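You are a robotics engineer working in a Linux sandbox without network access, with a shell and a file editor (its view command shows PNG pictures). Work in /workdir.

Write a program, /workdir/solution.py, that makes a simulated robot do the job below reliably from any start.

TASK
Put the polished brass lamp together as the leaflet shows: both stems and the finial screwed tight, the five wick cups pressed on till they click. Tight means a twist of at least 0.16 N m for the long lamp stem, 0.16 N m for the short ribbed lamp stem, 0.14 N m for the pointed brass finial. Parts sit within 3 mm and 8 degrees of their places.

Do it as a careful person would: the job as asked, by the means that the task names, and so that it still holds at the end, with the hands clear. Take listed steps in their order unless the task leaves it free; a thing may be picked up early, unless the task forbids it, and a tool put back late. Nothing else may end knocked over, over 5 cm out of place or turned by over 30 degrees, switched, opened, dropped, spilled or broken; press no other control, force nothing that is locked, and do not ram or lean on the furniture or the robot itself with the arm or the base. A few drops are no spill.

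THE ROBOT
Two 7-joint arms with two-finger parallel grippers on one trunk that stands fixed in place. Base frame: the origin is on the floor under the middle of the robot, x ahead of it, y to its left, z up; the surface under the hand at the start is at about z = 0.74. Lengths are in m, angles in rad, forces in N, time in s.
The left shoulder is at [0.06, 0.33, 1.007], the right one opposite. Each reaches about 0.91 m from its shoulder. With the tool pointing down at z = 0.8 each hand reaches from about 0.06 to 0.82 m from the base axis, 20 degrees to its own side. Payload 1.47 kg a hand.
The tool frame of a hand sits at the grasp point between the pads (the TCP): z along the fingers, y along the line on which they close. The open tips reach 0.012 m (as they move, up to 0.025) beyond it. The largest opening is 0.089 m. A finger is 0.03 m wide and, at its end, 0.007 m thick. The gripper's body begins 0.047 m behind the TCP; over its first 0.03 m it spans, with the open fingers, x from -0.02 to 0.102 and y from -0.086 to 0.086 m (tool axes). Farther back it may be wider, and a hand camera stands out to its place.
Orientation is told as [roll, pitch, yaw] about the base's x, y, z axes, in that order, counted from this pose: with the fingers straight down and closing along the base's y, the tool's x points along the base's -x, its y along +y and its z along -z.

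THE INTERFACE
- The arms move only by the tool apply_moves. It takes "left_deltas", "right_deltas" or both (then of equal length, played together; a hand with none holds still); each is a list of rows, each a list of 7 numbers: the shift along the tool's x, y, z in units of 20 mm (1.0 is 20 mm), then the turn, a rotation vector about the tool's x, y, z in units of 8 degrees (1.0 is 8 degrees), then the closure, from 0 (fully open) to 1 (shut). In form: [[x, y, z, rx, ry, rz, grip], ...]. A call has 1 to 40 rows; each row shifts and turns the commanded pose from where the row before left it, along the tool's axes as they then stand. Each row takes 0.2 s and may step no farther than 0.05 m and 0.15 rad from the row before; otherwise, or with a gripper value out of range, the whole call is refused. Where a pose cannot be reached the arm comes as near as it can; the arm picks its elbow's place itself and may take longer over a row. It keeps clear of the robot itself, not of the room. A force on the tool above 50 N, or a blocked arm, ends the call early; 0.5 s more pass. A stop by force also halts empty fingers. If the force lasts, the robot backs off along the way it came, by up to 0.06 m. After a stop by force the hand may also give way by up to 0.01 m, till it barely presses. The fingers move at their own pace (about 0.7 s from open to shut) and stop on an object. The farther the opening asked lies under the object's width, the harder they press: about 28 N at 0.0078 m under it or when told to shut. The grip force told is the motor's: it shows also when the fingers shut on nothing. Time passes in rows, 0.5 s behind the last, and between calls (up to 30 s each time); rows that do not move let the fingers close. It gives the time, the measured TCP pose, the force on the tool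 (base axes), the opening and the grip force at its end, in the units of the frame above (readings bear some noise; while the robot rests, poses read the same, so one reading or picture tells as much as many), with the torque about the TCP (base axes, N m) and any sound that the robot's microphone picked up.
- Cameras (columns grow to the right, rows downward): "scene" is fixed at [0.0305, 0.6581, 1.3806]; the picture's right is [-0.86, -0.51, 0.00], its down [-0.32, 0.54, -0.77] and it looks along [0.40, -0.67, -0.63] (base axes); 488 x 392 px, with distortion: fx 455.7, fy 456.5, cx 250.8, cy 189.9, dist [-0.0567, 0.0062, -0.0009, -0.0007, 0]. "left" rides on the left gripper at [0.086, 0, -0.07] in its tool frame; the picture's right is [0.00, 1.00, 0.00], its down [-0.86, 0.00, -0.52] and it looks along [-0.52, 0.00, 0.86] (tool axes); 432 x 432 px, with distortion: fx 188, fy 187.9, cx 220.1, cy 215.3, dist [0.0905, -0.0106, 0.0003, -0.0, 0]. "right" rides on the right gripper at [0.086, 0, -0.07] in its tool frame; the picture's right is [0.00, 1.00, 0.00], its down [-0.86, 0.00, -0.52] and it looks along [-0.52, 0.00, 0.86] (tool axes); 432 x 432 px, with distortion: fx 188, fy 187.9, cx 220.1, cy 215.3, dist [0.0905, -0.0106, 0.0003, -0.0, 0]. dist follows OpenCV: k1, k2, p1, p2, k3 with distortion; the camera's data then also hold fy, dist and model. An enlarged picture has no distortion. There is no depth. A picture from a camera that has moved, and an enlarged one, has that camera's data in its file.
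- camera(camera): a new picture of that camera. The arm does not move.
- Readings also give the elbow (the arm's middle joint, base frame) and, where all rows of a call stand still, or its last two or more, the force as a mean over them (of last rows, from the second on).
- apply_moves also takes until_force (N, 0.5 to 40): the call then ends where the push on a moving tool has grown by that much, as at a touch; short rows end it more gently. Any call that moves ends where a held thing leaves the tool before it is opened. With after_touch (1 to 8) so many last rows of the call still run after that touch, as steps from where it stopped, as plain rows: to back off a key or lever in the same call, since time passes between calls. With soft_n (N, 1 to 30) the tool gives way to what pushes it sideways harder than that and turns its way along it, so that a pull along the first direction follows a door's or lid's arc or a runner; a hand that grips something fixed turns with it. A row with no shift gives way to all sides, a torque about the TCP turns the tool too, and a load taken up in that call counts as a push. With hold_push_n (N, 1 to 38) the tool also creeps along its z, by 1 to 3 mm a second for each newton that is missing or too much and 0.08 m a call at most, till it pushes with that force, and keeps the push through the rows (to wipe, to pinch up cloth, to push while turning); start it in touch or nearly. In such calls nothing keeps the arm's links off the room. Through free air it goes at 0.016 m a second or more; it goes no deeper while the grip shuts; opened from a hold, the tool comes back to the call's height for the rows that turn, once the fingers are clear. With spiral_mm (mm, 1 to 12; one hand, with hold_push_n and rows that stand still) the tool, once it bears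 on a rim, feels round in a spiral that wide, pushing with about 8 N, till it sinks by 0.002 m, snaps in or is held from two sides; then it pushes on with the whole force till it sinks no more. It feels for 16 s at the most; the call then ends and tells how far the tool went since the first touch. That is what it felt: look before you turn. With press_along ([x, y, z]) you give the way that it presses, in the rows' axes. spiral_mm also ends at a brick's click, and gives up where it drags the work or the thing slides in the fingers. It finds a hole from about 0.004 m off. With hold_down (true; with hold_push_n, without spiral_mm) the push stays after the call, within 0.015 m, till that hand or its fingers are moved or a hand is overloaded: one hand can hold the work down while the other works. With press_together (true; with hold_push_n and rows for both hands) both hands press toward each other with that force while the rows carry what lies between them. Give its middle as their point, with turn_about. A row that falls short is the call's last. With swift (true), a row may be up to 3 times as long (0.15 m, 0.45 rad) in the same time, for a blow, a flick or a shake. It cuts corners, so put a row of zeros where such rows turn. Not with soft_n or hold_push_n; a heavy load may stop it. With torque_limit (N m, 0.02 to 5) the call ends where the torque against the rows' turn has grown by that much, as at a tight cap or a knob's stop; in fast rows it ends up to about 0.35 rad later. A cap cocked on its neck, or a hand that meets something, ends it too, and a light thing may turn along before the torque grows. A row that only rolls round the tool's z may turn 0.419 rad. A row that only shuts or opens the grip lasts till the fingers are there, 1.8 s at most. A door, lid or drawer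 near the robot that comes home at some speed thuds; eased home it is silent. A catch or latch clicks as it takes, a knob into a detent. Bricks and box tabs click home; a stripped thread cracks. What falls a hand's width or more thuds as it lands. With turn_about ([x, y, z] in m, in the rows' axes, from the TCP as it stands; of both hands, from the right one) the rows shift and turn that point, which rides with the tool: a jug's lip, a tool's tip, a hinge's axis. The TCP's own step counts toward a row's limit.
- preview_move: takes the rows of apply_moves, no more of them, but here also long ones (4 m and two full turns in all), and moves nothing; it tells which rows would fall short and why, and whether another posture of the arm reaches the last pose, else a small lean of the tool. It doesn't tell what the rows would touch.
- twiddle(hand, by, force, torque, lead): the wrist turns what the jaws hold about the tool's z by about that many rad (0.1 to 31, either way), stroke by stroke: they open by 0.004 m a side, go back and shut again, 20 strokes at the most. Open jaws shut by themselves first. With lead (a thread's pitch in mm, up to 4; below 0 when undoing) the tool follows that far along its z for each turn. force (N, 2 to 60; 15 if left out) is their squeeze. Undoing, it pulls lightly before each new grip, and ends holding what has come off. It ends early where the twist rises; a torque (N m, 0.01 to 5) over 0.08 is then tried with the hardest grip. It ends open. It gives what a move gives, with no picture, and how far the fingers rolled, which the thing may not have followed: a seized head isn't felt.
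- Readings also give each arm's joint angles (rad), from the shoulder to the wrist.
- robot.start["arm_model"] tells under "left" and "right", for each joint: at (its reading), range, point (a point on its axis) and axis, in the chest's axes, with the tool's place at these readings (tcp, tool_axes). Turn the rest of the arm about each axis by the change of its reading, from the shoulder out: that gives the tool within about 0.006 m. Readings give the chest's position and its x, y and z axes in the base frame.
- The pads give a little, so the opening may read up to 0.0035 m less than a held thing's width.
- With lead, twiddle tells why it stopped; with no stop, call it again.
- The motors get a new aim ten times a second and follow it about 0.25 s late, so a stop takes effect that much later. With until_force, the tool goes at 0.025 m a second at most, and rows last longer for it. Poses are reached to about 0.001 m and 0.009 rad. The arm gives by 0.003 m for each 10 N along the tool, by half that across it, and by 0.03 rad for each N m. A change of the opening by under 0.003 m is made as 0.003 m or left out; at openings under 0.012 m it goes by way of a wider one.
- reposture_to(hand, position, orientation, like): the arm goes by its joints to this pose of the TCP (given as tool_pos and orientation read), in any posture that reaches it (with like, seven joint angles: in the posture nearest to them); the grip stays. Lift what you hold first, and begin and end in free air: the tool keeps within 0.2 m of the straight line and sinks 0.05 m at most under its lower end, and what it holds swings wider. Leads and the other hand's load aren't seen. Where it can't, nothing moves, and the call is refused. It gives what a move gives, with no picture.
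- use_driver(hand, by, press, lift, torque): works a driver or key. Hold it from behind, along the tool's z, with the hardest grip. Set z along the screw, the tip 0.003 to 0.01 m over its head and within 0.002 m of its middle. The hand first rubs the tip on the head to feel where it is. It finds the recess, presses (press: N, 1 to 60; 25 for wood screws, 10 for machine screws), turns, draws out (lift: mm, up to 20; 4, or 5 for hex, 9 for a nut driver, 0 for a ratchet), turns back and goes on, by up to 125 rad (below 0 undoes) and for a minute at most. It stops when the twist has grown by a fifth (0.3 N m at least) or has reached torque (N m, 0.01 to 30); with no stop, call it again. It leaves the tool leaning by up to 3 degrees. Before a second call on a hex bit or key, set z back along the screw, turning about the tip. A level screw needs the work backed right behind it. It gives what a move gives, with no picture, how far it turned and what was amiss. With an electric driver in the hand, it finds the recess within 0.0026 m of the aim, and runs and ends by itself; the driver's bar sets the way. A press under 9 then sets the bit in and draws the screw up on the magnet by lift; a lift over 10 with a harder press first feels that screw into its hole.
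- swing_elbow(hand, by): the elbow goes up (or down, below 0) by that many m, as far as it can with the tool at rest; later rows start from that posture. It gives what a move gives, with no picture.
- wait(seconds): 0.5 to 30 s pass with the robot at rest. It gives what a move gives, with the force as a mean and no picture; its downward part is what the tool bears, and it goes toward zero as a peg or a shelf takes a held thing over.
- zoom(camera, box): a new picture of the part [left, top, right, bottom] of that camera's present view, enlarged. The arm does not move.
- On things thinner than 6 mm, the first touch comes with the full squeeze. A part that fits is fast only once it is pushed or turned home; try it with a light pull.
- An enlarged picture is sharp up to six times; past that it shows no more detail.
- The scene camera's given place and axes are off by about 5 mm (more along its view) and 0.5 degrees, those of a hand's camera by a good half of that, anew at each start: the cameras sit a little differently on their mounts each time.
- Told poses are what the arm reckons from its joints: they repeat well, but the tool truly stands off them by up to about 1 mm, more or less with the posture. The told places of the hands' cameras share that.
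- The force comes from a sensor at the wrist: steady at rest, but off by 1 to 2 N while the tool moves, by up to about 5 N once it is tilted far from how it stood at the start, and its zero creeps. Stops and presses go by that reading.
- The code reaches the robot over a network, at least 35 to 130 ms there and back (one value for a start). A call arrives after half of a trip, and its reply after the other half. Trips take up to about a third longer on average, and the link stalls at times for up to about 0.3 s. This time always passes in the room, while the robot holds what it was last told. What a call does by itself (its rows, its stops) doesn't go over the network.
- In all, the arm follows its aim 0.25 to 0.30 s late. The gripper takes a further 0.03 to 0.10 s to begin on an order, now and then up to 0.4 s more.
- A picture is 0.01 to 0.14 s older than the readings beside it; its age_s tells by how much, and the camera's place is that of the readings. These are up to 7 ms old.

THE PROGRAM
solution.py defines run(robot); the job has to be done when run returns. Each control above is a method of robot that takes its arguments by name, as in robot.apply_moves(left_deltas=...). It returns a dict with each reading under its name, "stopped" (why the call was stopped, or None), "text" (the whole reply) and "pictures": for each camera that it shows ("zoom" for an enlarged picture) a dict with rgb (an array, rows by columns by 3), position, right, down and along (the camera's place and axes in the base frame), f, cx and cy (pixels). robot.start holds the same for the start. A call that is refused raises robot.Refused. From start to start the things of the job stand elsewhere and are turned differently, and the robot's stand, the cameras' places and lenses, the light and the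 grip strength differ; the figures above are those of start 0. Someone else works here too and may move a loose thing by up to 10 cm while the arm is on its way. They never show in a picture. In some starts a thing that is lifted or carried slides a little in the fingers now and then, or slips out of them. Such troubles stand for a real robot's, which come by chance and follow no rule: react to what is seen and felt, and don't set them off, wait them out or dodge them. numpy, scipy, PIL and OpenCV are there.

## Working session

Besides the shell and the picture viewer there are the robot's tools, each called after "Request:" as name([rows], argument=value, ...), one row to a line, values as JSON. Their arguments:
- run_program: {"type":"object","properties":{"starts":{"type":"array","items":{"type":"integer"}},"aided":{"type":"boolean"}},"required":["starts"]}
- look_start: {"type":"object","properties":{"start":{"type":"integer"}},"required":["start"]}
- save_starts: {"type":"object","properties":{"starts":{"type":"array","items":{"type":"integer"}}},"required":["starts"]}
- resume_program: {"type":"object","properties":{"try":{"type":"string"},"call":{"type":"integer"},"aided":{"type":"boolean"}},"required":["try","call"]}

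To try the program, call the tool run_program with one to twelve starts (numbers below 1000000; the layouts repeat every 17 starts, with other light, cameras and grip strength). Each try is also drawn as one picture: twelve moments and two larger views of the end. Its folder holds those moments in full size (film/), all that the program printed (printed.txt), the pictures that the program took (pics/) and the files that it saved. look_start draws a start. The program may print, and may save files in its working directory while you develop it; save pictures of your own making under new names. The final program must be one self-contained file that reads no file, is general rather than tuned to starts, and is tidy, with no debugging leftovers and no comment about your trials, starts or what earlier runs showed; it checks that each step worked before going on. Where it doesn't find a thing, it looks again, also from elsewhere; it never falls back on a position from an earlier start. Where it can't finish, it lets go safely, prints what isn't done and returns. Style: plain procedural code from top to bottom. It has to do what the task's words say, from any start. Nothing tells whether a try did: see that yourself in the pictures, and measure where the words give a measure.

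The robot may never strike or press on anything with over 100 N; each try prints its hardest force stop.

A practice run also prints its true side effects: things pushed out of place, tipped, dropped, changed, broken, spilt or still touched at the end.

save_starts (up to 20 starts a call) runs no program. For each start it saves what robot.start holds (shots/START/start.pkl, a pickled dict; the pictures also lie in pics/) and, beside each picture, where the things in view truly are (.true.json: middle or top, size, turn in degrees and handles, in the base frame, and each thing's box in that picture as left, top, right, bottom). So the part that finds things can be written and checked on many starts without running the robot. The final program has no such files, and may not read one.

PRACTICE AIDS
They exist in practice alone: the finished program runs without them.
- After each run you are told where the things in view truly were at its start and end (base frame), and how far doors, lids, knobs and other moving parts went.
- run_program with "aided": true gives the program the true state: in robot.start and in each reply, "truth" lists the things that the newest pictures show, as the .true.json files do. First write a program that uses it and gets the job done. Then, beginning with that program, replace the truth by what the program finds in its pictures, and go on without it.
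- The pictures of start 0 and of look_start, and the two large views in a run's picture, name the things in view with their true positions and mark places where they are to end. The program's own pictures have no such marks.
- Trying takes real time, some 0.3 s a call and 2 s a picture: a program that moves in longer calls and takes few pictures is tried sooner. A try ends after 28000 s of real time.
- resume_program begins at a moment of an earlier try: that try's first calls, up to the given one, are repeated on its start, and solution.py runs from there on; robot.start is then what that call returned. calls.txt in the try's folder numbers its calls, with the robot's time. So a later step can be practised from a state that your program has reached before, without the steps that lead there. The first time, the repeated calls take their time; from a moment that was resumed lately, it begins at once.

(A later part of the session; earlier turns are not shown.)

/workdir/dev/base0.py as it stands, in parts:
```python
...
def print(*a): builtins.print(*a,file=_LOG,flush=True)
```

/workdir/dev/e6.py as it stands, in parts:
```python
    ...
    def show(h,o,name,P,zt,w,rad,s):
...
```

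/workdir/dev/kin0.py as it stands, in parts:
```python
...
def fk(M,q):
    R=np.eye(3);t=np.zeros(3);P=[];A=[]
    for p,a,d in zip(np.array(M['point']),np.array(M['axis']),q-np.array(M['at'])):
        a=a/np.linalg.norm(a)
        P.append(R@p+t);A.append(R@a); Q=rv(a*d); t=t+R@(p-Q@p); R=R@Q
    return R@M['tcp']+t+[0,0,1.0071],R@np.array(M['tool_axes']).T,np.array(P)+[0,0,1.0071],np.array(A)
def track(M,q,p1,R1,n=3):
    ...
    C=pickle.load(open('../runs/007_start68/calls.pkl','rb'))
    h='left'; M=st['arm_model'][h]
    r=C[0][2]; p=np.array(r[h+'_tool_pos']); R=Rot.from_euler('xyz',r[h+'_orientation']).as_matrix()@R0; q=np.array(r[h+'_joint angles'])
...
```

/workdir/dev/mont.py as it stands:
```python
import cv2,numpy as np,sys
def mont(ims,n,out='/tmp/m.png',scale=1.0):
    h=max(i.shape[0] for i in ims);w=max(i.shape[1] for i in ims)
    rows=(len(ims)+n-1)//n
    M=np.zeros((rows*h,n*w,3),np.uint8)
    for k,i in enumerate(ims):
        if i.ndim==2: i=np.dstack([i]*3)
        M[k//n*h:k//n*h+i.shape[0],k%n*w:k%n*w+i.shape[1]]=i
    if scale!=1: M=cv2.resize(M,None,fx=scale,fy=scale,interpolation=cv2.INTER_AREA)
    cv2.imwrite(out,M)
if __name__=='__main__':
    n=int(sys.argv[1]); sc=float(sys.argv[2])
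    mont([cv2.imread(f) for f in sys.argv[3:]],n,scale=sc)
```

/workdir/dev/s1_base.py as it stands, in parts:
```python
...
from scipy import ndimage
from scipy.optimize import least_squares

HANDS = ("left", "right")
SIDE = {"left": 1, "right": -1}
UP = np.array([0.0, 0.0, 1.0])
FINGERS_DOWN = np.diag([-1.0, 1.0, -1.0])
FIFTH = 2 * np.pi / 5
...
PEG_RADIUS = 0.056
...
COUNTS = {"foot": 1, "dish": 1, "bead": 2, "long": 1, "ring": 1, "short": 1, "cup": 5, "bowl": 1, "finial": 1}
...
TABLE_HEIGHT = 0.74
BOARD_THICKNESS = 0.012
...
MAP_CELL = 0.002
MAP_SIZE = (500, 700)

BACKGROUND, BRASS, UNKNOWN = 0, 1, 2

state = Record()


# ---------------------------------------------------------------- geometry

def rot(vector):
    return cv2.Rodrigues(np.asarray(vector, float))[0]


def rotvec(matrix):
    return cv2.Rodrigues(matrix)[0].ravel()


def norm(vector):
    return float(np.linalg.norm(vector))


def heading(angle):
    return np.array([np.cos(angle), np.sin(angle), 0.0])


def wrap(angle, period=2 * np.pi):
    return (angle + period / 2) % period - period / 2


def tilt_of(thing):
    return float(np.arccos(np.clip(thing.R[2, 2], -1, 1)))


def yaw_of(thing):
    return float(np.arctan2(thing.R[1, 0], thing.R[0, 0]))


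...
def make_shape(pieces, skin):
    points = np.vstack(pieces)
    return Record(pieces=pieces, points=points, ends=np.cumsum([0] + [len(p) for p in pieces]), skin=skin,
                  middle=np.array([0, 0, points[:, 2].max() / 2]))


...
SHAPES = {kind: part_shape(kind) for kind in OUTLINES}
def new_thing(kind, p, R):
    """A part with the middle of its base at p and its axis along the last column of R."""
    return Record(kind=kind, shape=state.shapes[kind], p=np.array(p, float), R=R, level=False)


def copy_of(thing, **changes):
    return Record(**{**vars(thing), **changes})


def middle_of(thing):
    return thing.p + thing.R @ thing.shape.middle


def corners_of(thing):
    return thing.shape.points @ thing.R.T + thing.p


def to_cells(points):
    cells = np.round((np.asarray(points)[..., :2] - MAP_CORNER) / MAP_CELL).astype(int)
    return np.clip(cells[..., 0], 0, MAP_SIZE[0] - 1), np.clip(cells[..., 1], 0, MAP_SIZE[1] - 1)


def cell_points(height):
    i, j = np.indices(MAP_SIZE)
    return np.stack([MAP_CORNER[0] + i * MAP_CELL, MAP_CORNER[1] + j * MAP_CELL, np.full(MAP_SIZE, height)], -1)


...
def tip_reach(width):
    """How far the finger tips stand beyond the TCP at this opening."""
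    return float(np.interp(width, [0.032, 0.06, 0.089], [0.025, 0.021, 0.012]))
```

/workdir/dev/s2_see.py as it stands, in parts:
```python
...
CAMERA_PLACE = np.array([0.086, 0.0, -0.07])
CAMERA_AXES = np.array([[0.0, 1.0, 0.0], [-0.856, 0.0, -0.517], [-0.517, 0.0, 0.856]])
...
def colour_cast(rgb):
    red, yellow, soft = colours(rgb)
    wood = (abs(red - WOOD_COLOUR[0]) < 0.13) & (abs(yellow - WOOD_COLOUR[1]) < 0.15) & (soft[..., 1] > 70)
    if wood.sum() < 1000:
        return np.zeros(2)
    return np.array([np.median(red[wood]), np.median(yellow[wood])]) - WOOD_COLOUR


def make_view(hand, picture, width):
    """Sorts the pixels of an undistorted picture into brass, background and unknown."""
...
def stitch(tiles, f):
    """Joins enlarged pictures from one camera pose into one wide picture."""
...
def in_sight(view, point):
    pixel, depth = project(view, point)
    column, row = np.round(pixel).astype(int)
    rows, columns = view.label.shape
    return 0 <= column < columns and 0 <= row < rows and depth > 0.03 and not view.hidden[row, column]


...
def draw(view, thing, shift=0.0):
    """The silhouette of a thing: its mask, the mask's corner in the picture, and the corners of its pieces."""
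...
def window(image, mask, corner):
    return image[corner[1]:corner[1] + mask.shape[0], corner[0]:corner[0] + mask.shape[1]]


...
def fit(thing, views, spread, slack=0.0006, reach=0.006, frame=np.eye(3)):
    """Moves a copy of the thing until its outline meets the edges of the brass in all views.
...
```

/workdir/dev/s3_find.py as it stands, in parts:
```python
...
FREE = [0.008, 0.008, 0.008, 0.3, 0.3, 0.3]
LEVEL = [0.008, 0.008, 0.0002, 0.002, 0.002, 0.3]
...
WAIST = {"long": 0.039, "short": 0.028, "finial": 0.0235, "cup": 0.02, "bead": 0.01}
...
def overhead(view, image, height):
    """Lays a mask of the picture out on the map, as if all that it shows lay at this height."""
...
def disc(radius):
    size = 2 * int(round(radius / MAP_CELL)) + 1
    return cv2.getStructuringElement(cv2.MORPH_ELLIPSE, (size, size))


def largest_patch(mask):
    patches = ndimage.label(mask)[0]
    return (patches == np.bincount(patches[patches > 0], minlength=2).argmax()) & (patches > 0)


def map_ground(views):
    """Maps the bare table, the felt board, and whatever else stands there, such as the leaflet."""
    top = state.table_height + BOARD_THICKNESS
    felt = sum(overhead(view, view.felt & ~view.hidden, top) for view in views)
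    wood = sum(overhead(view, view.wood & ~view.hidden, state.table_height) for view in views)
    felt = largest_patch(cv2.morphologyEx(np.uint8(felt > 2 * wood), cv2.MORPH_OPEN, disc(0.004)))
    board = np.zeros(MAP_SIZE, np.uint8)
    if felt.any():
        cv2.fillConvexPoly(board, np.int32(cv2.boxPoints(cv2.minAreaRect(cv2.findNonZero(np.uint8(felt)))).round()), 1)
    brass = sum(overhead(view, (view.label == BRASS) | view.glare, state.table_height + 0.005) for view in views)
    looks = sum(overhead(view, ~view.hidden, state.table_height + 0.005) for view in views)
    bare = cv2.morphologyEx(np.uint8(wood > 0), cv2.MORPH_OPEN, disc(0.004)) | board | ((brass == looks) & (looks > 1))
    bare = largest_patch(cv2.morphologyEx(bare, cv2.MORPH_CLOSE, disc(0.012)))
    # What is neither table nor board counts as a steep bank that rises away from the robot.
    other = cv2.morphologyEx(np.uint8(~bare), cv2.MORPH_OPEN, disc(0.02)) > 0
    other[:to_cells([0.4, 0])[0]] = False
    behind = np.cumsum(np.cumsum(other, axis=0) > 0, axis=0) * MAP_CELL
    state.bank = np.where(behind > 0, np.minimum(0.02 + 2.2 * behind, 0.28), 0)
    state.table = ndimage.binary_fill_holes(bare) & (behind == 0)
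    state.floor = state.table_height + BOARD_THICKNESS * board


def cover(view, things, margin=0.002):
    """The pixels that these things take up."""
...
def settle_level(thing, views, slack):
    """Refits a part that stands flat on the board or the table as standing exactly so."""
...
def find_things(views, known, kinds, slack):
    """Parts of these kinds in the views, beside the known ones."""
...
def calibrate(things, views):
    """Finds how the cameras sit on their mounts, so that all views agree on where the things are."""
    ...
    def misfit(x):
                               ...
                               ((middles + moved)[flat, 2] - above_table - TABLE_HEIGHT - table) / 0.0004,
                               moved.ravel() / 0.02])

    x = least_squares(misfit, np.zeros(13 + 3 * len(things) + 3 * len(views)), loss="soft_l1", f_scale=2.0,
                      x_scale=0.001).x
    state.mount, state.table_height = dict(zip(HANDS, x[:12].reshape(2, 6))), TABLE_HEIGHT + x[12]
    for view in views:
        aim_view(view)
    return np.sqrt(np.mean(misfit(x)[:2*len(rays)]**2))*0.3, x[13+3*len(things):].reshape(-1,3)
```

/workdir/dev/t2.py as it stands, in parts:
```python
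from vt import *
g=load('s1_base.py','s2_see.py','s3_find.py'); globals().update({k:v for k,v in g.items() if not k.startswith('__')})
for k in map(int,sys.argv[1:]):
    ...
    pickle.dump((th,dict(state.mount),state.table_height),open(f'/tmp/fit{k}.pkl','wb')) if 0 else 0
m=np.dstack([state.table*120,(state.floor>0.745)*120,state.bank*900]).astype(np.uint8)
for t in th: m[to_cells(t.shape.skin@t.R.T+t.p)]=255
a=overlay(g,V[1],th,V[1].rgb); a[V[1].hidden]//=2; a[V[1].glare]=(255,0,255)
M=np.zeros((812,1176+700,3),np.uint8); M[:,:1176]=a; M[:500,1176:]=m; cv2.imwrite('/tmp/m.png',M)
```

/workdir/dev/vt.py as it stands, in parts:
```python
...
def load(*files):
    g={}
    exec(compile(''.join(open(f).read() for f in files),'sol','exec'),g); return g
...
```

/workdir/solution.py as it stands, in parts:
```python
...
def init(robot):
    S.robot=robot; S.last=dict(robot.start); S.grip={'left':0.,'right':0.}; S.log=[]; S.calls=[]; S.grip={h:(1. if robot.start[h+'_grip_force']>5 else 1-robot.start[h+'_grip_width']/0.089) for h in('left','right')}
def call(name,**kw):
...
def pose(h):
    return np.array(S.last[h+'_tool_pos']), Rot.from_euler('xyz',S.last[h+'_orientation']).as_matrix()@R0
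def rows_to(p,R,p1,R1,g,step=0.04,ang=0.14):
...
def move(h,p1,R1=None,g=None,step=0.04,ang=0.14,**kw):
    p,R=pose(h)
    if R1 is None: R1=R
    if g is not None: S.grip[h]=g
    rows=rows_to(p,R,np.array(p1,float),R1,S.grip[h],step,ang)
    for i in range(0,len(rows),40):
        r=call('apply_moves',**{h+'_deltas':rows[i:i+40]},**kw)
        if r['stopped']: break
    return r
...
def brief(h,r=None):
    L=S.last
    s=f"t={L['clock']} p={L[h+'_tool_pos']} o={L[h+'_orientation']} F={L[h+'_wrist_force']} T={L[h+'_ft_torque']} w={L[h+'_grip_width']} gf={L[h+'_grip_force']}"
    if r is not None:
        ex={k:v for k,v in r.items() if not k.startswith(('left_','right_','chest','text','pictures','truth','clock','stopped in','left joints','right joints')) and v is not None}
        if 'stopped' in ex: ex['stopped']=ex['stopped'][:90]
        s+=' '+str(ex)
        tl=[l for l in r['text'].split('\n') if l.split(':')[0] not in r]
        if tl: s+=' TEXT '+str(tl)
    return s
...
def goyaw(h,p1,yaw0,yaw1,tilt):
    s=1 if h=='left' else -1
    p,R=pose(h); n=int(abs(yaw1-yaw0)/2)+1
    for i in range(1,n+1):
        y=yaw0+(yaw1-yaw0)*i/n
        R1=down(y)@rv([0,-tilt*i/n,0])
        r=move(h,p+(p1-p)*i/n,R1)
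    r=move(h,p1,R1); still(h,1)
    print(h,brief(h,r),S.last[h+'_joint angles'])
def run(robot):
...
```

```bash
cd /workdir/dev; python3 - <<'E'
s=open('s3_find.py').read()
a=s.index('    brass = sum(overhead(view, (view.label'); b=s.index('    other[:to_cells')
s=s[:a]+'''    brass = sum(overhead(view, (view.label == BRASS) | view.glare, state.table_height) for view in views)
    looks = sum(overhead(view, ~view.hidden, state.table_height) for view in views)
    bare = cv2.morphologyEx(np.uint8(wood > 0.3 * looks), cv2.MORPH_OPEN, disc(0.004)) | board
    bare = largest_patch(cv2.morphologyEx(bare, cv2.MORPH_CLOSE, disc(0.006)))
    gaps, count = ndimage.label(cv2.morphologyEx(np.uint8(~bare), cv2.MORPH_OPEN, disc(0.02)))
    other = (ndimage.mean(brass > 0.5 * looks, gaps, np.arange(count + 1)) < 0.4)[gaps] & (gaps > 0)
    state.table = ~other
    # What is neither table, board nor brass counts as a steep bank that rises away from the robot.
'''+s[b:]
s=s.replace("    state.table = ndimage.binary_fill_holes(bare) & (behind == 0)\n","    state.table &= behind == 0\n")
open('s3_find.py','w').write(s)
s=open('t2.py').read()
s=s[:s.index("m=np.dstack")]+'''    m=np.dstack([state.table*120,(state.floor>0.745)*120,state.bank*900]).astype(np.uint8)
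    for t in th: m[to_cells(t.shape.skin@t.R.T+t.p)]=255
    for e in pickle.load(open(f'../runs/011_start{k}/log.pkl','rb')):
        for t in e['truth'] or []:
            if 'leaflet' in t['name'] and 'brass' in t['name']: cv2.polylines(m,[np.int32(cv2.boxPoints((np.float32(to_cells(t['centre'])[::-1]).tolist(),(t['size'][0]/.002,t['size'][1]/.002),-t['yaw']-90)))],True,(0,255,255))
    cv2.imwrite(f'/tmp/map{k}.png',m)
'''
open('t2.py','w').write(s)
E
(python3 t2.py 0 1 2 3 > /tmp/a.txt &  python3 t2.py 4 5 6 7 8 > /tmp/b.txt; wait); cat /tmp/a.txt /tmp/b.txt | cut -c1-100; python3 mont.py 3 0.6 /tmp/map?.png; python3 - <<'E'
import json,glob
print([ [t['centre'][:2] for f in glob.glob(f'/workdir/shots/{k}/pics/*.true.json') for t in json.load(open(f))['things'] if t['name']=='brass lamp foot'][:1] for k in range(17)])
E
grep -n "hold_push\|torque_limit" e5.py | cut -c1-220
```

```text
0 6 14 min m 0.81 [] times 3.0 8.2 0.1 rms 0.22 wob [0.3  0.35 0.33] table 0.7395 missing []
1 9 14 min m 0.81 [] times 3.6 8.2 0.1 rms 0.25 wob [0.14 0.15 0.26] table 0.7396 missing []
2 9 14 min m 0.85 [] times 2.9 8.8 0.3 rms 0.34 wob [0.34 0.33 0.24] table 0.7392 missing []
3 9 14 min m 0.73 [] times 2.8 8.7 0.6 rms 0.18 wob [0.44 0.43 0.35] table 0.7393 missing []
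4 10 14 min m 0.74 [] times 3.0 9.3 0.3 rms 0.33 wob [0.65 0.5  0.6 ] table 0.7390 missing []
5 8 14 min m 0.75 [] times 3.3 8.0 0.2 rms 0.22 wob [0.33 0.24 0.4 ] table 0.7395 missing []
6 9 14 min m 0.80 [] times 3.0 8.9 0.2 rms 0.21 wob [0.32 0.31 0.17] table 0.7401 missing []
7 8 14 min m 0.86 [] times 2.9 7.5 0.2 rms 0.19 wob [0.16 0.2  0.21] table 0.7394 missing []
8 7 14 min m 0.74 [] times 3.1 7.9 0.1 rms 0.26 wob [0.86 0.58 0.76] table 0.7396 missing []
[[[0.429, 0.01]], [[0.429, 0.06]], [[0.479, -0.04]], [[0.479, -0.04]], [[0.579, -0.04]], [[0.479, 0.01]], [[0.429, 0.11]], [[0.529, -0.04]], [[0.429, 0.01]], [[0.429, 0.01]], [[0.479, 0.06]], [[0.429, 0.06]], [[0.479, -0.04]], [[0.429, -0.09]], [[0.479, 0.06]], [[0.429, 0.06]], [[0.479, 0.01]]]
17:        r=roll(h,5.8,0.41,1.5,torque_limit=0.08); print('roll',short(h,r)); tr('long|foot',h)
25:        r=roll(h,0.15,0.05,hold_push_n=20); print('pstep',short(h,r),S.last[h+'_orientation'][2]); tr('long|foot',h)
```

View /tmp/m.png

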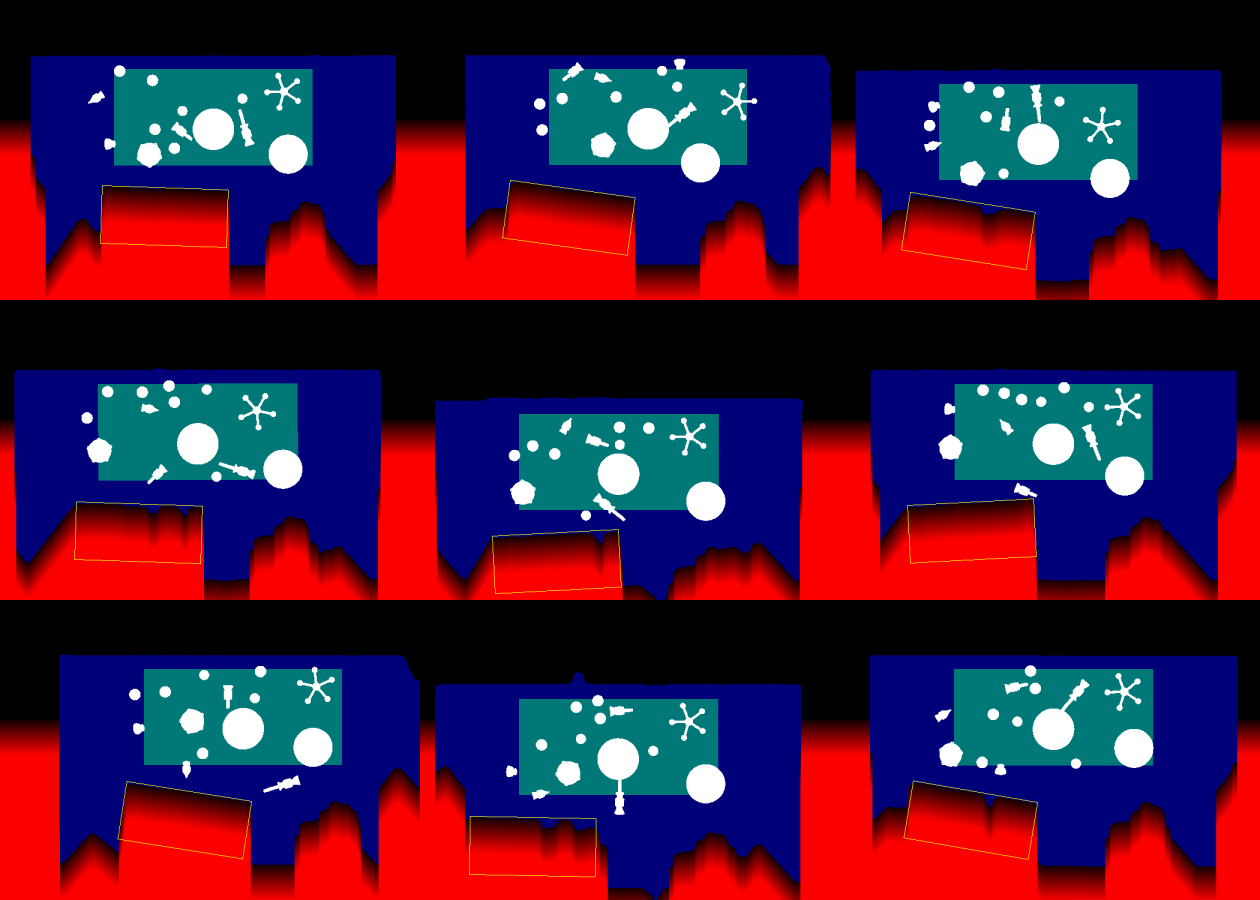

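```bash
cd /workdir/dev; python3 - <<'E'
s=open('s3_find.py').read()
s=s.replace("    state.table = ~other\n","    other = cv2.morphologyEx(np.uint8(other), cv2.MORPH_CLOSE, disc(0.03)) > 0\n    state.table = ~other\n")
s=s.replace("    state.floor = state.table_height + BOARD_THICKNESS * board\n","""    set_ground(state.table_height + BOARD_THICKNESS * board, bank)


def set_ground(floor, bank):
    state.floor, state.bank = floor, bank
    state.ground = np.maximum(ndimage.maximum_filter(floor, 3), state.table_height + ndimage.maximum_filter(bank, 7))
    state.wide_ground = ndimage.maximum_filter(state.ground, int(2 * LINK_RADIUS / MAP_CELL))
""").replace("    state.bank = np.where(behind","    bank = np.where(behind")
s=s.replace("    return np.sqrt(np.mean(misfit(x)[:2*len(rays)]**2))*0.3, x[13+3*len(things):].reshape(-1,3)\n","    note('calib', len(rays), np.sqrt(np.mean(misfit(x)[:2*len(rays)]**2))*0.3, x[13+3*len(things):].reshape(-1,3).std(0)*1e3, x[:13]*1e3)\n")
open('s3_find.py','w').write(s)
s=open('s1_base.py').read()
s=s.replace("from scipy.optimize import least_squares\n","from scipy.optimize import least_squares\nfrom scipy.spatial import cKDTree\n")
s=s.replace("state = Record()\n",'''state = Record()


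class Retry(Exception):
    """Something is not as it was thought to be: look again near the place, then try anew."""

    def __init__(self, reason, place=None):
        super().__init__(reason)
        self.place = place


class Stuck(Exception):
    """The job cannot be finished."""
''')
s=s.replace("MAP_SIZE = (500, 700)\n","MAP_SIZE = (500, 700)\nLINK_RADIUS = 0.055\n")
open('s1_base.py','w').write(s)
E
cat > s4_move.py <<'E'
# ---------------------------------------------------------------- planning moves

FULL_OPENING = 0.089
TURNING_LIMIT = 2.9


def tool_frame(yaw, lean=0.0):
    """Fingers down with the camera looking towards yaw; a positive lean raises the camera's side."""
    return rot(UP * yaw) @ FINGERS_DOWN @ rot([0, lean, 0])


def split_frame(R):
    """The yaw of a tool frame, and its lean as a rotation vector in the tool's axes."""
    axis = np.cross(-R[2], UP)
    lean = axis / max(norm(axis), 1e-9) * np.arctan2(norm(axis), -R[2, 2])
    level = R @ rot(-lean) @ FINGERS_DOWN.T
    return float(np.arctan2(level[1, 0], level[0, 0])), lean


def line(start, goal, laps=0, step=0.04, turn=0.13):
    """Poses from start to goal. The yaw goes the short way round, and so many whole laps more."""
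    (yaw, lean), (last_yaw, last_lean) = split_frame(start[1]), split_frame(goal[1])
    swing = wrap(last_yaw - yaw) + 2 * np.pi * laps
    count = int(max(norm(goal[0] - start[0]) / step, np.hypot(swing, norm(last_lean - lean)) / turn)) + 1
    return [(start[0] + s * (goal[0] - start[0]),
             rot(UP * (yaw + s * swing)) @ FINGERS_DOWN @ rot(lean + s * (last_lean - lean)))
            for s in np.linspace(0, 1, count + 1)]


def backed_off(pose, distance):
    return pose[0] - distance * pose[1][:, 2], pose[1]


def raised(pose, height):
    return pose[0] + height * UP, pose[1]


def read_arm(hand):
    model, start = state.robot.start["arm_model"][hand], state.robot.start
    chest, chest_axes = np.array(start["chest position"]), np.array(start["chest axes"])
    axes = np.array(model["axis"]) @ chest_axes
    return Record(at=np.array(model["at"]), range=np.array(model["range"]), tcp=chest + model["tcp"] @ chest_axes,
                  points=chest + model["point"] @ chest_axes, axes=axes / np.linalg.norm(axes, axis=1)[:, None],
                  tool=(model["tool_axes"] @ chest_axes).T)


def posture(hand, joints):
    """The pose of the tool, and a point and the axis of each joint."""
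    arm = state.arms[hand]
    R, shift, points, axes = np.eye(3), np.zeros(3), np.empty((7, 3)), np.empty((7, 3))
    for k, change in enumerate(joints - arm.at):
        points[k], axes[k] = R @ arm.points[k] + shift, R @ arm.axes[k]
        R = R @ rot(arm.axes[k] * change)
        shift = points[k] - R @ arm.points[k]
    return R @ arm.tcp + shift, R @ arm.tool, points, axes


def track(hand, joints, pose):
    """The joint angles with which the arm follows to a nearby pose, and points on its links; or None."""
    limits = state.arms[hand].range
    before = joints
    for _ in range(6):
        p, R, points, axes = posture(hand, joints)
        error = np.concatenate([pose[0] - p, rotvec(pose[1] @ R.T)])
        if norm(error) < 0.001:
            outside = np.maximum(limits[:, 0] + 0.06 - joints, joints - limits[:, 1] + 0.06)
            if ((outside > 0) & (abs(joints - limits.mean(1)) > abs(before - limits.mean(1)) + 0.02)).any():
                return None
            links = np.vstack([np.linspace(points[3], points[5], 7), (points[5] + points[6]) / 2, points[6]])
            return (joints, links) if abs(joints - before).max() < 0.7 and norm(points[5] - points[0]) < 0.641 else None
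        jacobian = np.vstack([np.cross(axes, p - points).T, axes.T])
        joints = joints + jacobian.T @ np.linalg.solve(jacobian @ jacobian.T + 1e-6 * np.eye(6), error)
    return None


def box_skin(x, y, z, spacing):
    grid = np.meshgrid(*[np.linspace(*ends, int(abs(ends[1] - ends[0]) / spacing) + 2) for ends in (x, y, z)])
    outer = np.ones(grid[0].shape, bool)
    outer[1:-1, 1:-1, 1:-1] = False
    return np.stack(grid, -1)[outer]


def gripper_skin(width, held=None):
    """Points on the gripper and on what it holds, in the tool's axes, and the room that each needs."""
    tip, half = tip_reach(width), width / 2
    finger = np.vstack([box_skin((-0.015, 0.015), (half, half + 0.007), (tip - 0.009, tip), 0.0035),
                        box_skin((-0.015, 0.015), (half, half + 0.013), (tip - 0.048, tip - 0.009), 0.006)])
    knuckle = np.linspace([0, half + 0.016, tip - 0.046], [0, 0.059 + 0.3 * width, -0.044], 6)
    knuckle = np.vstack([knuckle + [x, 0, 0] for x in (-0.013, 0, 0.013)])
    body = box_skin((-0.019, 0.019), (-0.05, 0.05), (-0.15, -0.048), 0.011)
    body[:, 0] *= np.interp(body[:, 2], [-0.15, -0.048], [2, 1])
    body = np.vstack([body, knuckle, knuckle * [1, -1, 1],
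                      box_skin((0.073, 0.104), (-0.014, 0.014), (-0.096, -0.058), 0.009),
                      np.linspace([0.075, 0, -0.085], [0.035, 0, -0.115], 6),
                      box_skin((-0.058, -0.034), (-0.02, 0.02), (-0.125, -0.085), 0.012)])
    near = np.vstack([finger, finger * [1, -1, 1]])
    if held:
        near = np.vstack([near, held.shape.skin[::len(held.shape.skin) // 400 + 1] @ held.R.T + held.p])
    return Record(points=np.vstack([near, body]), padding=np.repeat([0, 0.004], [len(near), len(body)]))


def obstacles(without=None):
    things = [thing for thing in state.loose + [state.lamp] if thing and thing is not without]
    return cKDTree(np.vstack([np.zeros((1, 3))] + [thing.shape.skin @ thing.R.T + thing.p for thing in things]))


def room_at(pose, skin, tree, lift=0.0005, most=0.02):
    """How far the gripper stays from the parts; below zero if it isn't at least lift above the ground."""
    points = skin.points @ pose[1].T + pose[0]
    if (points[:, 2] - skin.padding - state.ground[to_cells(points)]).min() < lift:
        return -1.0
    return min(most, (tree.query(points, distance_upper_bound=most + 0.004)[0] - skin.padding).min())


def follows(hand, joints, poses, tree, skin=None, room=0.0):
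    """The joint angles after these poses; None if the arm can't follow or comes too near something."""
    for pose in poses:
        result = track(hand, joints, pose)
        if result is None:
            return None
        joints, links = result
        if (links[:, 2] - LINK_RADIUS < state.wide_ground[to_cells(links)]).any():
            return None
        if np.isfinite(tree.query(links, distance_upper_bound=LINK_RADIUS + 0.008)[0]).any():
            return None
        if skin and room_at(pose, skin, tree, room, room) < room:
            return None
    return joints


def ways(start, goal, low):
    """Lists of places to pass between two poses, the simplest first. A load is kept low where it can be."""
    (a, _), (b, _) = start, goal
    centre = state.lamp.p if state.lamp else b
    for height in (0.0, 0.04, 0.09):
        if low and b[2] > a[2] + height + 0.05 and norm((a - centre)[:2]) > 0.17:
            away = (a - centre) * [1, 1, 0]
            stage = centre * [1, 1, 0] + 0.16 * away / norm(away)
            yield [a + height * UP, stage + (a[2] + height) * UP, stage + b[2] * UP]
    top = max(a[2], b[2])
    for height in (top, top + 0.04, top + 0.09, top + 0.15, top + 0.22):
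        if height < 1.14 or height == top:
            yield [np.append(a[:2], height), np.append(b[:2], height)]
    detours = [np.append(centre[:2], top) + 0.19 * heading(angle) for angle in np.arange(8) * np.pi / 4]
    for via in sorted(detours, key=lambda via: norm(via - a) + norm(via - b))[:4]:
        yield [np.append(a[:2], top), via, np.append(b[:2], top)]


def route(hand, joints, start, goal, skin, tree, low=False):
    """Legs (pose, laps) that take the hand clear of everything to the goal, and the joint angles there."""
    room = min(0.018, room_at(start, skin, tree, -1) - 0.002, room_at(goal, skin, tree, 0.005) - 0.002)
    if room_at(goal, skin, tree, 0.005) < 0.005 or not within_reach(hand, goal):
        return None
    shoulder = state.arms[hand].points[0]
    bearing = [np.arctan2(*(pose[0] - 0.25 * pose[1][:, 2] - shoulder)[1::-1]) for pose in (start, goal)]
    roll = joints[6] + wrap(split_frame(goal[1])[0] - split_frame(start[1])[0]) - wrap(bearing[1] - bearing[0])
    for laps in sorted((-1, 0, 1), key=lambda laps: abs(roll + 2 * np.pi * laps))[:2]:
        if abs(roll + 2 * np.pi * laps) > 3.9:
            break
        for places in ways(start, goal, low):
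            turn_at = 1 if len(places) < 3 or norm(places[1] - places[0]) > 0.05 else 2
            legs = [((place, start[1] if k < turn_at else goal[1]), laps * (k == turn_at))
                    for k, place in enumerate(places + [goal[0]])]
            now, here = joints, start
            for pose, more in legs:
                now = follows(hand, now, line(here, pose, more, 0.025, 0.2)[1:], tree, skin, max(room, 0.002))
                here = pose
                if now is None:
                    break
            else:
                return legs, now
    return None


def within_reach(hand, pose):
    """A quick test that the wrist isn't too far from the shoulder."""
    wrist = pose[0] - 0.247 * pose[1][:, 2] - state.arms[hand].points[0]
    along = wrist @ pose[1][:, 2]
    return np.hypot(along, norm(wrist - along * pose[1][:, 2]) - 0.076) < 0.639


# ---------------------------------------------------------------- moving

def call(name, **arguments):
    reply = getattr(state.robot, name)(**arguments)
    state.reading.update(reply)
    return reply


def reading(hand, name):
    return np.array(state.reading[f"{hand}_{name}"])


def pose_of(hand):
    roll, pitch, yaw = reading(hand, "orientation")
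    return reading(hand, "tool_pos"), rot([0, 0, yaw]) @ rot([0, pitch, 0]) @ rot([roll, 0, 0]) @ FINGERS_DOWN


def opening_of(hand):
    return float(reading(hand, "grip_width"))


def rows_along(hand, poses):
    return [[*map(float, R.T @ (q - p) / 0.02), *map(float, rotvec(R.T @ S) / np.radians(8)), state.closure[hand]]
            for (p, R), (q, S) in zip(poses, poses[1:])]


def drive(hand, rows, **options):
    """Plays the rows. Tells whether the call was stopped; raises Retry if the load is lost on the way."""
    for first in range(0, len(rows), 40):
        reply = call("apply_moves", **{hand + "_deltas": rows[first:first + 40]}, **options)
        if state.held[hand] and opening_of(hand) < 0.6 * state.held[hand].width:
            kind, state.held[hand] = state.held[hand].kind, None
            raise Retry(f"the {kind} slipped out of the fingers", pose_of(hand)[0])
        if reply["stopped"]:
            return True
    return False


def glide(hand, goal, laps=0, step=0.04, **options):
    return drive(hand, rows_along(hand, line(pose_of(hand), goal, laps, step)), **options)


def pause(hand, rows=2, **options):
    return drive(hand, [[0, 0, 0, 0, 0, 0, state.closure[hand]]] * rows, **options)


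def settle(hand, goal, within=0.0004):
    """Corrects the pose until it reads as asked."""
    for _ in range(4):
        p, R = pose_of(hand)
        if norm(p - goal[0]) < within and norm(rotvec(R.T @ goal[1])) < 0.008:
            return
        glide(hand, goal)


def set_opening(hand, width):
    state.closure[hand] = float(np.clip(1 - width / FULL_OPENING, 0, 1))
    pause(hand, 1)


def previewed(hand, poses):
    """Asks the robot whether it could follow; it also knows where its own body is."""
    rows = rows_along(hand, poses)
    try:
        reply = state.robot.preview_move(**{hand + "_deltas": rows})
    except state.robot.Refused:
        return True
    note('preview', [(k, str(v)[:200]) for k, v in reply.items() if 'short' in k]) if any('fall short' in k for k in reply) else 0
    return not any("fall short" in key for key in reply)


def preview_poses(hand, legs, then=()):
    poses = [pose_of(hand)]
    for pose, laps in [*legs, *((pose, 0) for pose in then)]:
        poses += line(poses[-1], pose, laps, 0.15, 0.6)[1:]
    return poses


def go(hand, legs):
    for pose, laps in legs:
        p, R = pose_of(hand)
        if laps or norm(p - pose[0]) > 0.003 or norm(rotvec(R.T @ pose[1])) > 0.02:
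            if glide(hand, pose, laps, 0.03 if state.held[hand] else 0.04):
                raise Retry("the arm met something on its way", pose_of(hand)[0])
    state.parked[hand] = False
    if norm(pose_of(hand)[0] - legs[-1][0][0]) > 0.015:
        raise Retry("the arm fell short")


def route_from_here(hand, goal, tree=None):
    skin = gripper_skin(opening_of(hand), state.held[hand])
    return route(hand, reading(hand, "joint angles"), pose_of(hand), goal, skin, tree or obstacles(),
                 low=state.held[hand] is not None)


def travel(hand, goals):
    """Goes to the first of the goals that can be reached and tells which it was, or None."""
    tree = obstacles()
    for k, goal in enumerate(goals):
        found = route_from_here(hand, goal, tree)
        if found and previewed(hand, preview_poses(hand, found[0])):
            go(hand, found[0])
            return k
    return None


def raise_elbow(hand):
    """Brings an elbow that has drifted aside back to the top, where the arm is most free."""
    points = posture(hand, reading(hand, "joint angles"))[2]
    axis = (points[5] - points[0]) / norm(points[5] - points[0])
    out = points[3] - points[0] - (points[3] - points[0]) @ axis * axis
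    sag = norm(out) * np.sqrt(1 - axis[2] ** 2) - out[2]
    if sag > 0.02:
        note('elbow', hand, sag, reading(hand, 'joint angles'))
        call("swing_elbow", hand=hand, by=float(sag))
        note('elbow ->', reading(hand, 'joint angles'))


def park(hand):
    """Takes the hand up and out to its own side."""
    if not state.parked[hand]:
        place, yaw = np.array([0.33, SIDE[hand] * 0.5, 1.07]), split_frame(pose_of(hand)[1])[0]
        yaws = [yaw] * bool(abs(reading(hand, "joint angles")[6]) < 2) + [np.pi, SIDE[hand] * 2.0, -SIDE[hand] * 1.5]
        if travel(hand, [(place, tool_frame(yaw)) for yaw in yaws]) is None:
            raise Retry(f"the {hand} hand found no way out")
        raise_elbow(hand)
        state.parked[hand] = True


def take_turn(hand):
    park(HANDS[hand == "left"])


E
cat > s5_look.py <<'E'
# ---------------------------------------------------------------- looking

# Places of the left hand from which to survey the table: x, y, z, yaw, lean. The right hand mirrors them.
STATIONS = [(0.32, 0.31, 1.04, 0.5, 0.0), (0.31, 0.09, 1.04, 0.0, 0.0), (0.54, 0.12, 1.05, 0.2, 0.0),
            (0.47, 0.14, 1.04, np.pi, 0.0), (0.5, 0.32, 1.05, -np.pi / 2, -0.3)]


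def zoom(hand, box):
    return state.robot.zoom(camera=hand, box=[float(edge) for edge in box])["pictures"]["zoom"]


def panorama(hand):
    """A sharp, wide view of all that the hand's camera sees beside the fingers."""
    size = state.robot.start["pictures"][hand]["rgb"].shape[1] / 3
    tiles = [zoom(hand, np.array([i, j, i + 1, j + 1]) * size) for j in range(2) for i in range(3)]
    picture = stitch(tiles, 560.0)
    if hand not in state.cast:
        state.cast[hand] = colour_cast(picture["rgb"])
    return make_view(hand, picture, opening_of(hand))


def close_up(hand, thing, margin):
    """An enlarged view of a thing and a margin around it."""
    camera = state.robot.start["pictures"][hand]
    p, R = pose_of(hand)
    seen = ((corners_of(thing) - p) @ R - CAMERA_PLACE) @ CAMERA_AXES.T
    flat = seen[:, :2] / np.maximum(seen[:, 2:], 0.02)
    flat *= 1 + camera["dist"][0] * np.minimum((flat ** 2).sum(1), 2)[:, None]
    pixels, size = flat * camera["f"] + [camera["cx"], camera["cy"]], camera["rgb"].shape[1]
    half = np.clip(np.ptp(pixels, axis=0).max() / 2 + margin * camera["f"] / seen[:, 2].mean(), size / 12, size / 2)
    centre = np.clip((pixels.min(0) + pixels.max(0)) / 2, half, size - half)
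    view = make_view(hand, zoom(hand, [*(centre - half), *(centre + half)]), opening_of(hand))
    if state.held[hand] and thing.kind != state.held[hand].kind:
        load = cover(view, [in_world(hand, state.held[hand])], 0.008)
        view.hidden |= load
        view.label[load] = UNKNOWN
    return view


def in_world(hand, held):
    p, R = pose_of(hand)
    return copy_of(held, p=p + R @ held.p, R=R @ held.R)


def in_tool(pose, thing):
    return copy_of(thing, p=(thing.p - pose[0]) @ pose[1], R=pose[1].T @ thing.R)


def absence(thing, views):
    """The share of a thing's silhouette that shows background."""
    bare, whole = 0, 0
    for view in views:
        mask, corner = draw(view, thing)[:2]
        label = window(view.label, mask, corner)[mask > 0]
        bare, whole = bare + (label == BACKGROUND).sum(), whole + (~window(view.hidden, mask, corner)[mask > 0]).sum()
    return bare / whole if whole > 50 else 0.0


def survey_views(hand):
    take_turn(hand)
    for x, y, z, yaw, lean in STATIONS:
        goals = [(np.array([x, SIDE[hand] * y, z + more]), tool_frame(SIDE[hand] * (yaw + aside), lean))
                 for more in (0, 0.06) for aside in (0, 0.4, -0.4)]
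        if travel(hand, goals) is not None:
            pause(hand, 1)
            yield panorama(hand)


def views_around(hand, place, height, count):
    """Wide views of a place from several sides."""
    take_turn(hand)
    views, yaw = [], split_frame(pose_of(hand)[1])[0]
    way = -np.sign(reading(hand, "joint angles")[6]) or 1
    for k in range(count):
        goals = [(np.append(place[:2], state.table_height + height + more) - back * heading(angle), tool_frame(angle))
                 for more, back in ((0, 0.02), (0.07, 0.05), (0, 0.13), (0.16, 0.02))
                 for angle in yaw + way * k * 2 * np.pi / max(count, 3) + np.array([0, 0.5, -0.5])]
        if travel(hand, goals) is not None:
            pause(hand, 1)
            views.append(panorama(hand))
    return views


def still_needed():
    mounted = [part.kind for part in state.mounted]
    return {kind: count - mounted.count(kind) for kind, count in COUNTS.items() if count > mounted.count(kind)}


def missing():
    loose = [thing.kind for thing in state.loose] + [held.kind for held in state.held.values() if held]
    return [kind for kind, count in still_needed().items() if loose.count(kind) < count]


def keep_best(things):
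    """No more parts of a kind than there can be; the earlier ones in the list are preferred."""
    return [thing for kind, count in still_needed().items() for thing in [t for t in things if t.kind == kind][:count]]


def first_survey():
    """Finds the ground and the parts, and on the way how the cameras sit on their mounts."""
    views = [view for hand in HANDS for view in survey_views(hand)]
    map_ground(views)
    plain = find_things(views, [], ["foot", "dish", "bowl", "cup", "bead"], 0.003)
    plain = [thing for thing in plain if thing.level and thing.match > 0.7]
    if len(plain) < 2:
        raise Stuck("the parts were not found")
    calibrate(plain, views)
    map_ground(views)
    things = sorted(find_things(views, [], list(COUNTS), 0.001), key=lambda thing: -thing.match)
    state.loose = keep_best(things)
    middle = np.mean([thing.p for thing in state.loose], axis=0)
    for hand in HANDS[::-1]:
        views += views_around(hand, np.array([middle[0], middle[1] + SIDE[hand] * 0.08]), 0.18, 3)
    for _ in range(2):
        state.loose = [settle_level(fit(thing, views, FREE, 0.0015, 0.004), views, 0.0015) for thing in state.loose]
        calibrate([thing for thing in state.loose if thing.match > 0.7], views)
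    state.loose = [settle_level(fit(thing, views, FREE, reach=0.003), views, 0.0006) for thing in state.loose]
    state.loose = [thing for thing in state.loose if thing.match > 0.6]
    take_stock(views)


def locate_lamp(views, radius=0.0):
    """Refits the lamp as it now stands, searching within the radius if it isn't where it was."""
    lamp = state.lamp
    kinds = [part.kind for part in state.mounted]
    count = 1 if "ring" not in kinds else 4 if kinds.count("cup") in (0, 5) else 20
    shifts = [np.array([x, y, 0]) for x in np.arange(-3, 4) * 0.035 for y in np.arange(-3, 4) * 0.035]
    for shift in sorted([shift for shift in shifts if norm(shift) <= radius], key=norm):
        best = fit(copy_of(lamp, p=lamp.p + shift), views, [0.03, 0.03] + LEVEL[2:], 0.0003, 0.02 if radius else 0.006)
        if best.match < 0.8 and absence(best, views) < 0.2:
            turned = [copy_of(best, R=rot(UP * k * FIFTH / 4) @ best.R) for k in range(count)]
            best = max([best] + [fit(guess, views, LEVEL, 0.0003, 0.01) for guess in turned], key=lambda t: t.seen)
        best = fit(best, views, LEVEL, 0.0003, 0.002)
        note('lamp', (best.p - lamp.p) * 1e3, 'yaw', yaw_of(best) - yaw_of(lamp), 'match', best.match, 'seen', best.seen, 'abs', absence(best, views))
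        if best.match > 0.55 and best.seen > 0.1 and absence(best, views) < 0.08:
            state.lamp = copy_of(best, p=np.append(best.p[:2], lamp.p[2]), R=rot(UP * yaw_of(best)), sightings=[])
            return True
    return False


def take_stock(views):
    """Brings the list of loose parts up to date with what the views show."""
    if state.lamp and absence(state.lamp, views) > 0.1:
        locate_lamp(views, 0.13)
    kept = [thing for thing in state.loose if absence(thing, views) < 0.2]
    found = find_things(views, kept + [state.lamp] * bool(state.lamp), list(still_needed()), 0.001)
    seen = [thing for thing in kept if any(in_sight(view, middle_of(thing)) for view in views)]
    unseen = [thing for thing in kept if all(thing is not other for other in seen)]
    state.loose = [copy_of(thing, sightings=[]) for thing in keep_best(seen + found + unseen)]
    for foot in [thing for thing in state.loose if thing.kind == "foot" and thing.level]:
        state.loose = [thing for thing in state.loose if thing is not foot]
        state.lamp, state.mounted = foot, [new_thing("foot", np.zeros(3), np.eye(3))]
    note('stock', [(t.kind, middle_of(t), round(np.degrees(tilt_of(t))), t.level, t.match) for t in (found if len(kept) < 14 else state.loose)], 'missing', missing())


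def nearest_hand(place):
    return "left" if place[1] > 0 else "right"


def search(place):
    """Looks again around the place and, if something is still missing, all over the table."""
    if place is not None:
        hand = nearest_hand(place) if abs(place[1]) > 0.1 or all(state.parked.values()) else \
            HANDS[state.parked["left"]]
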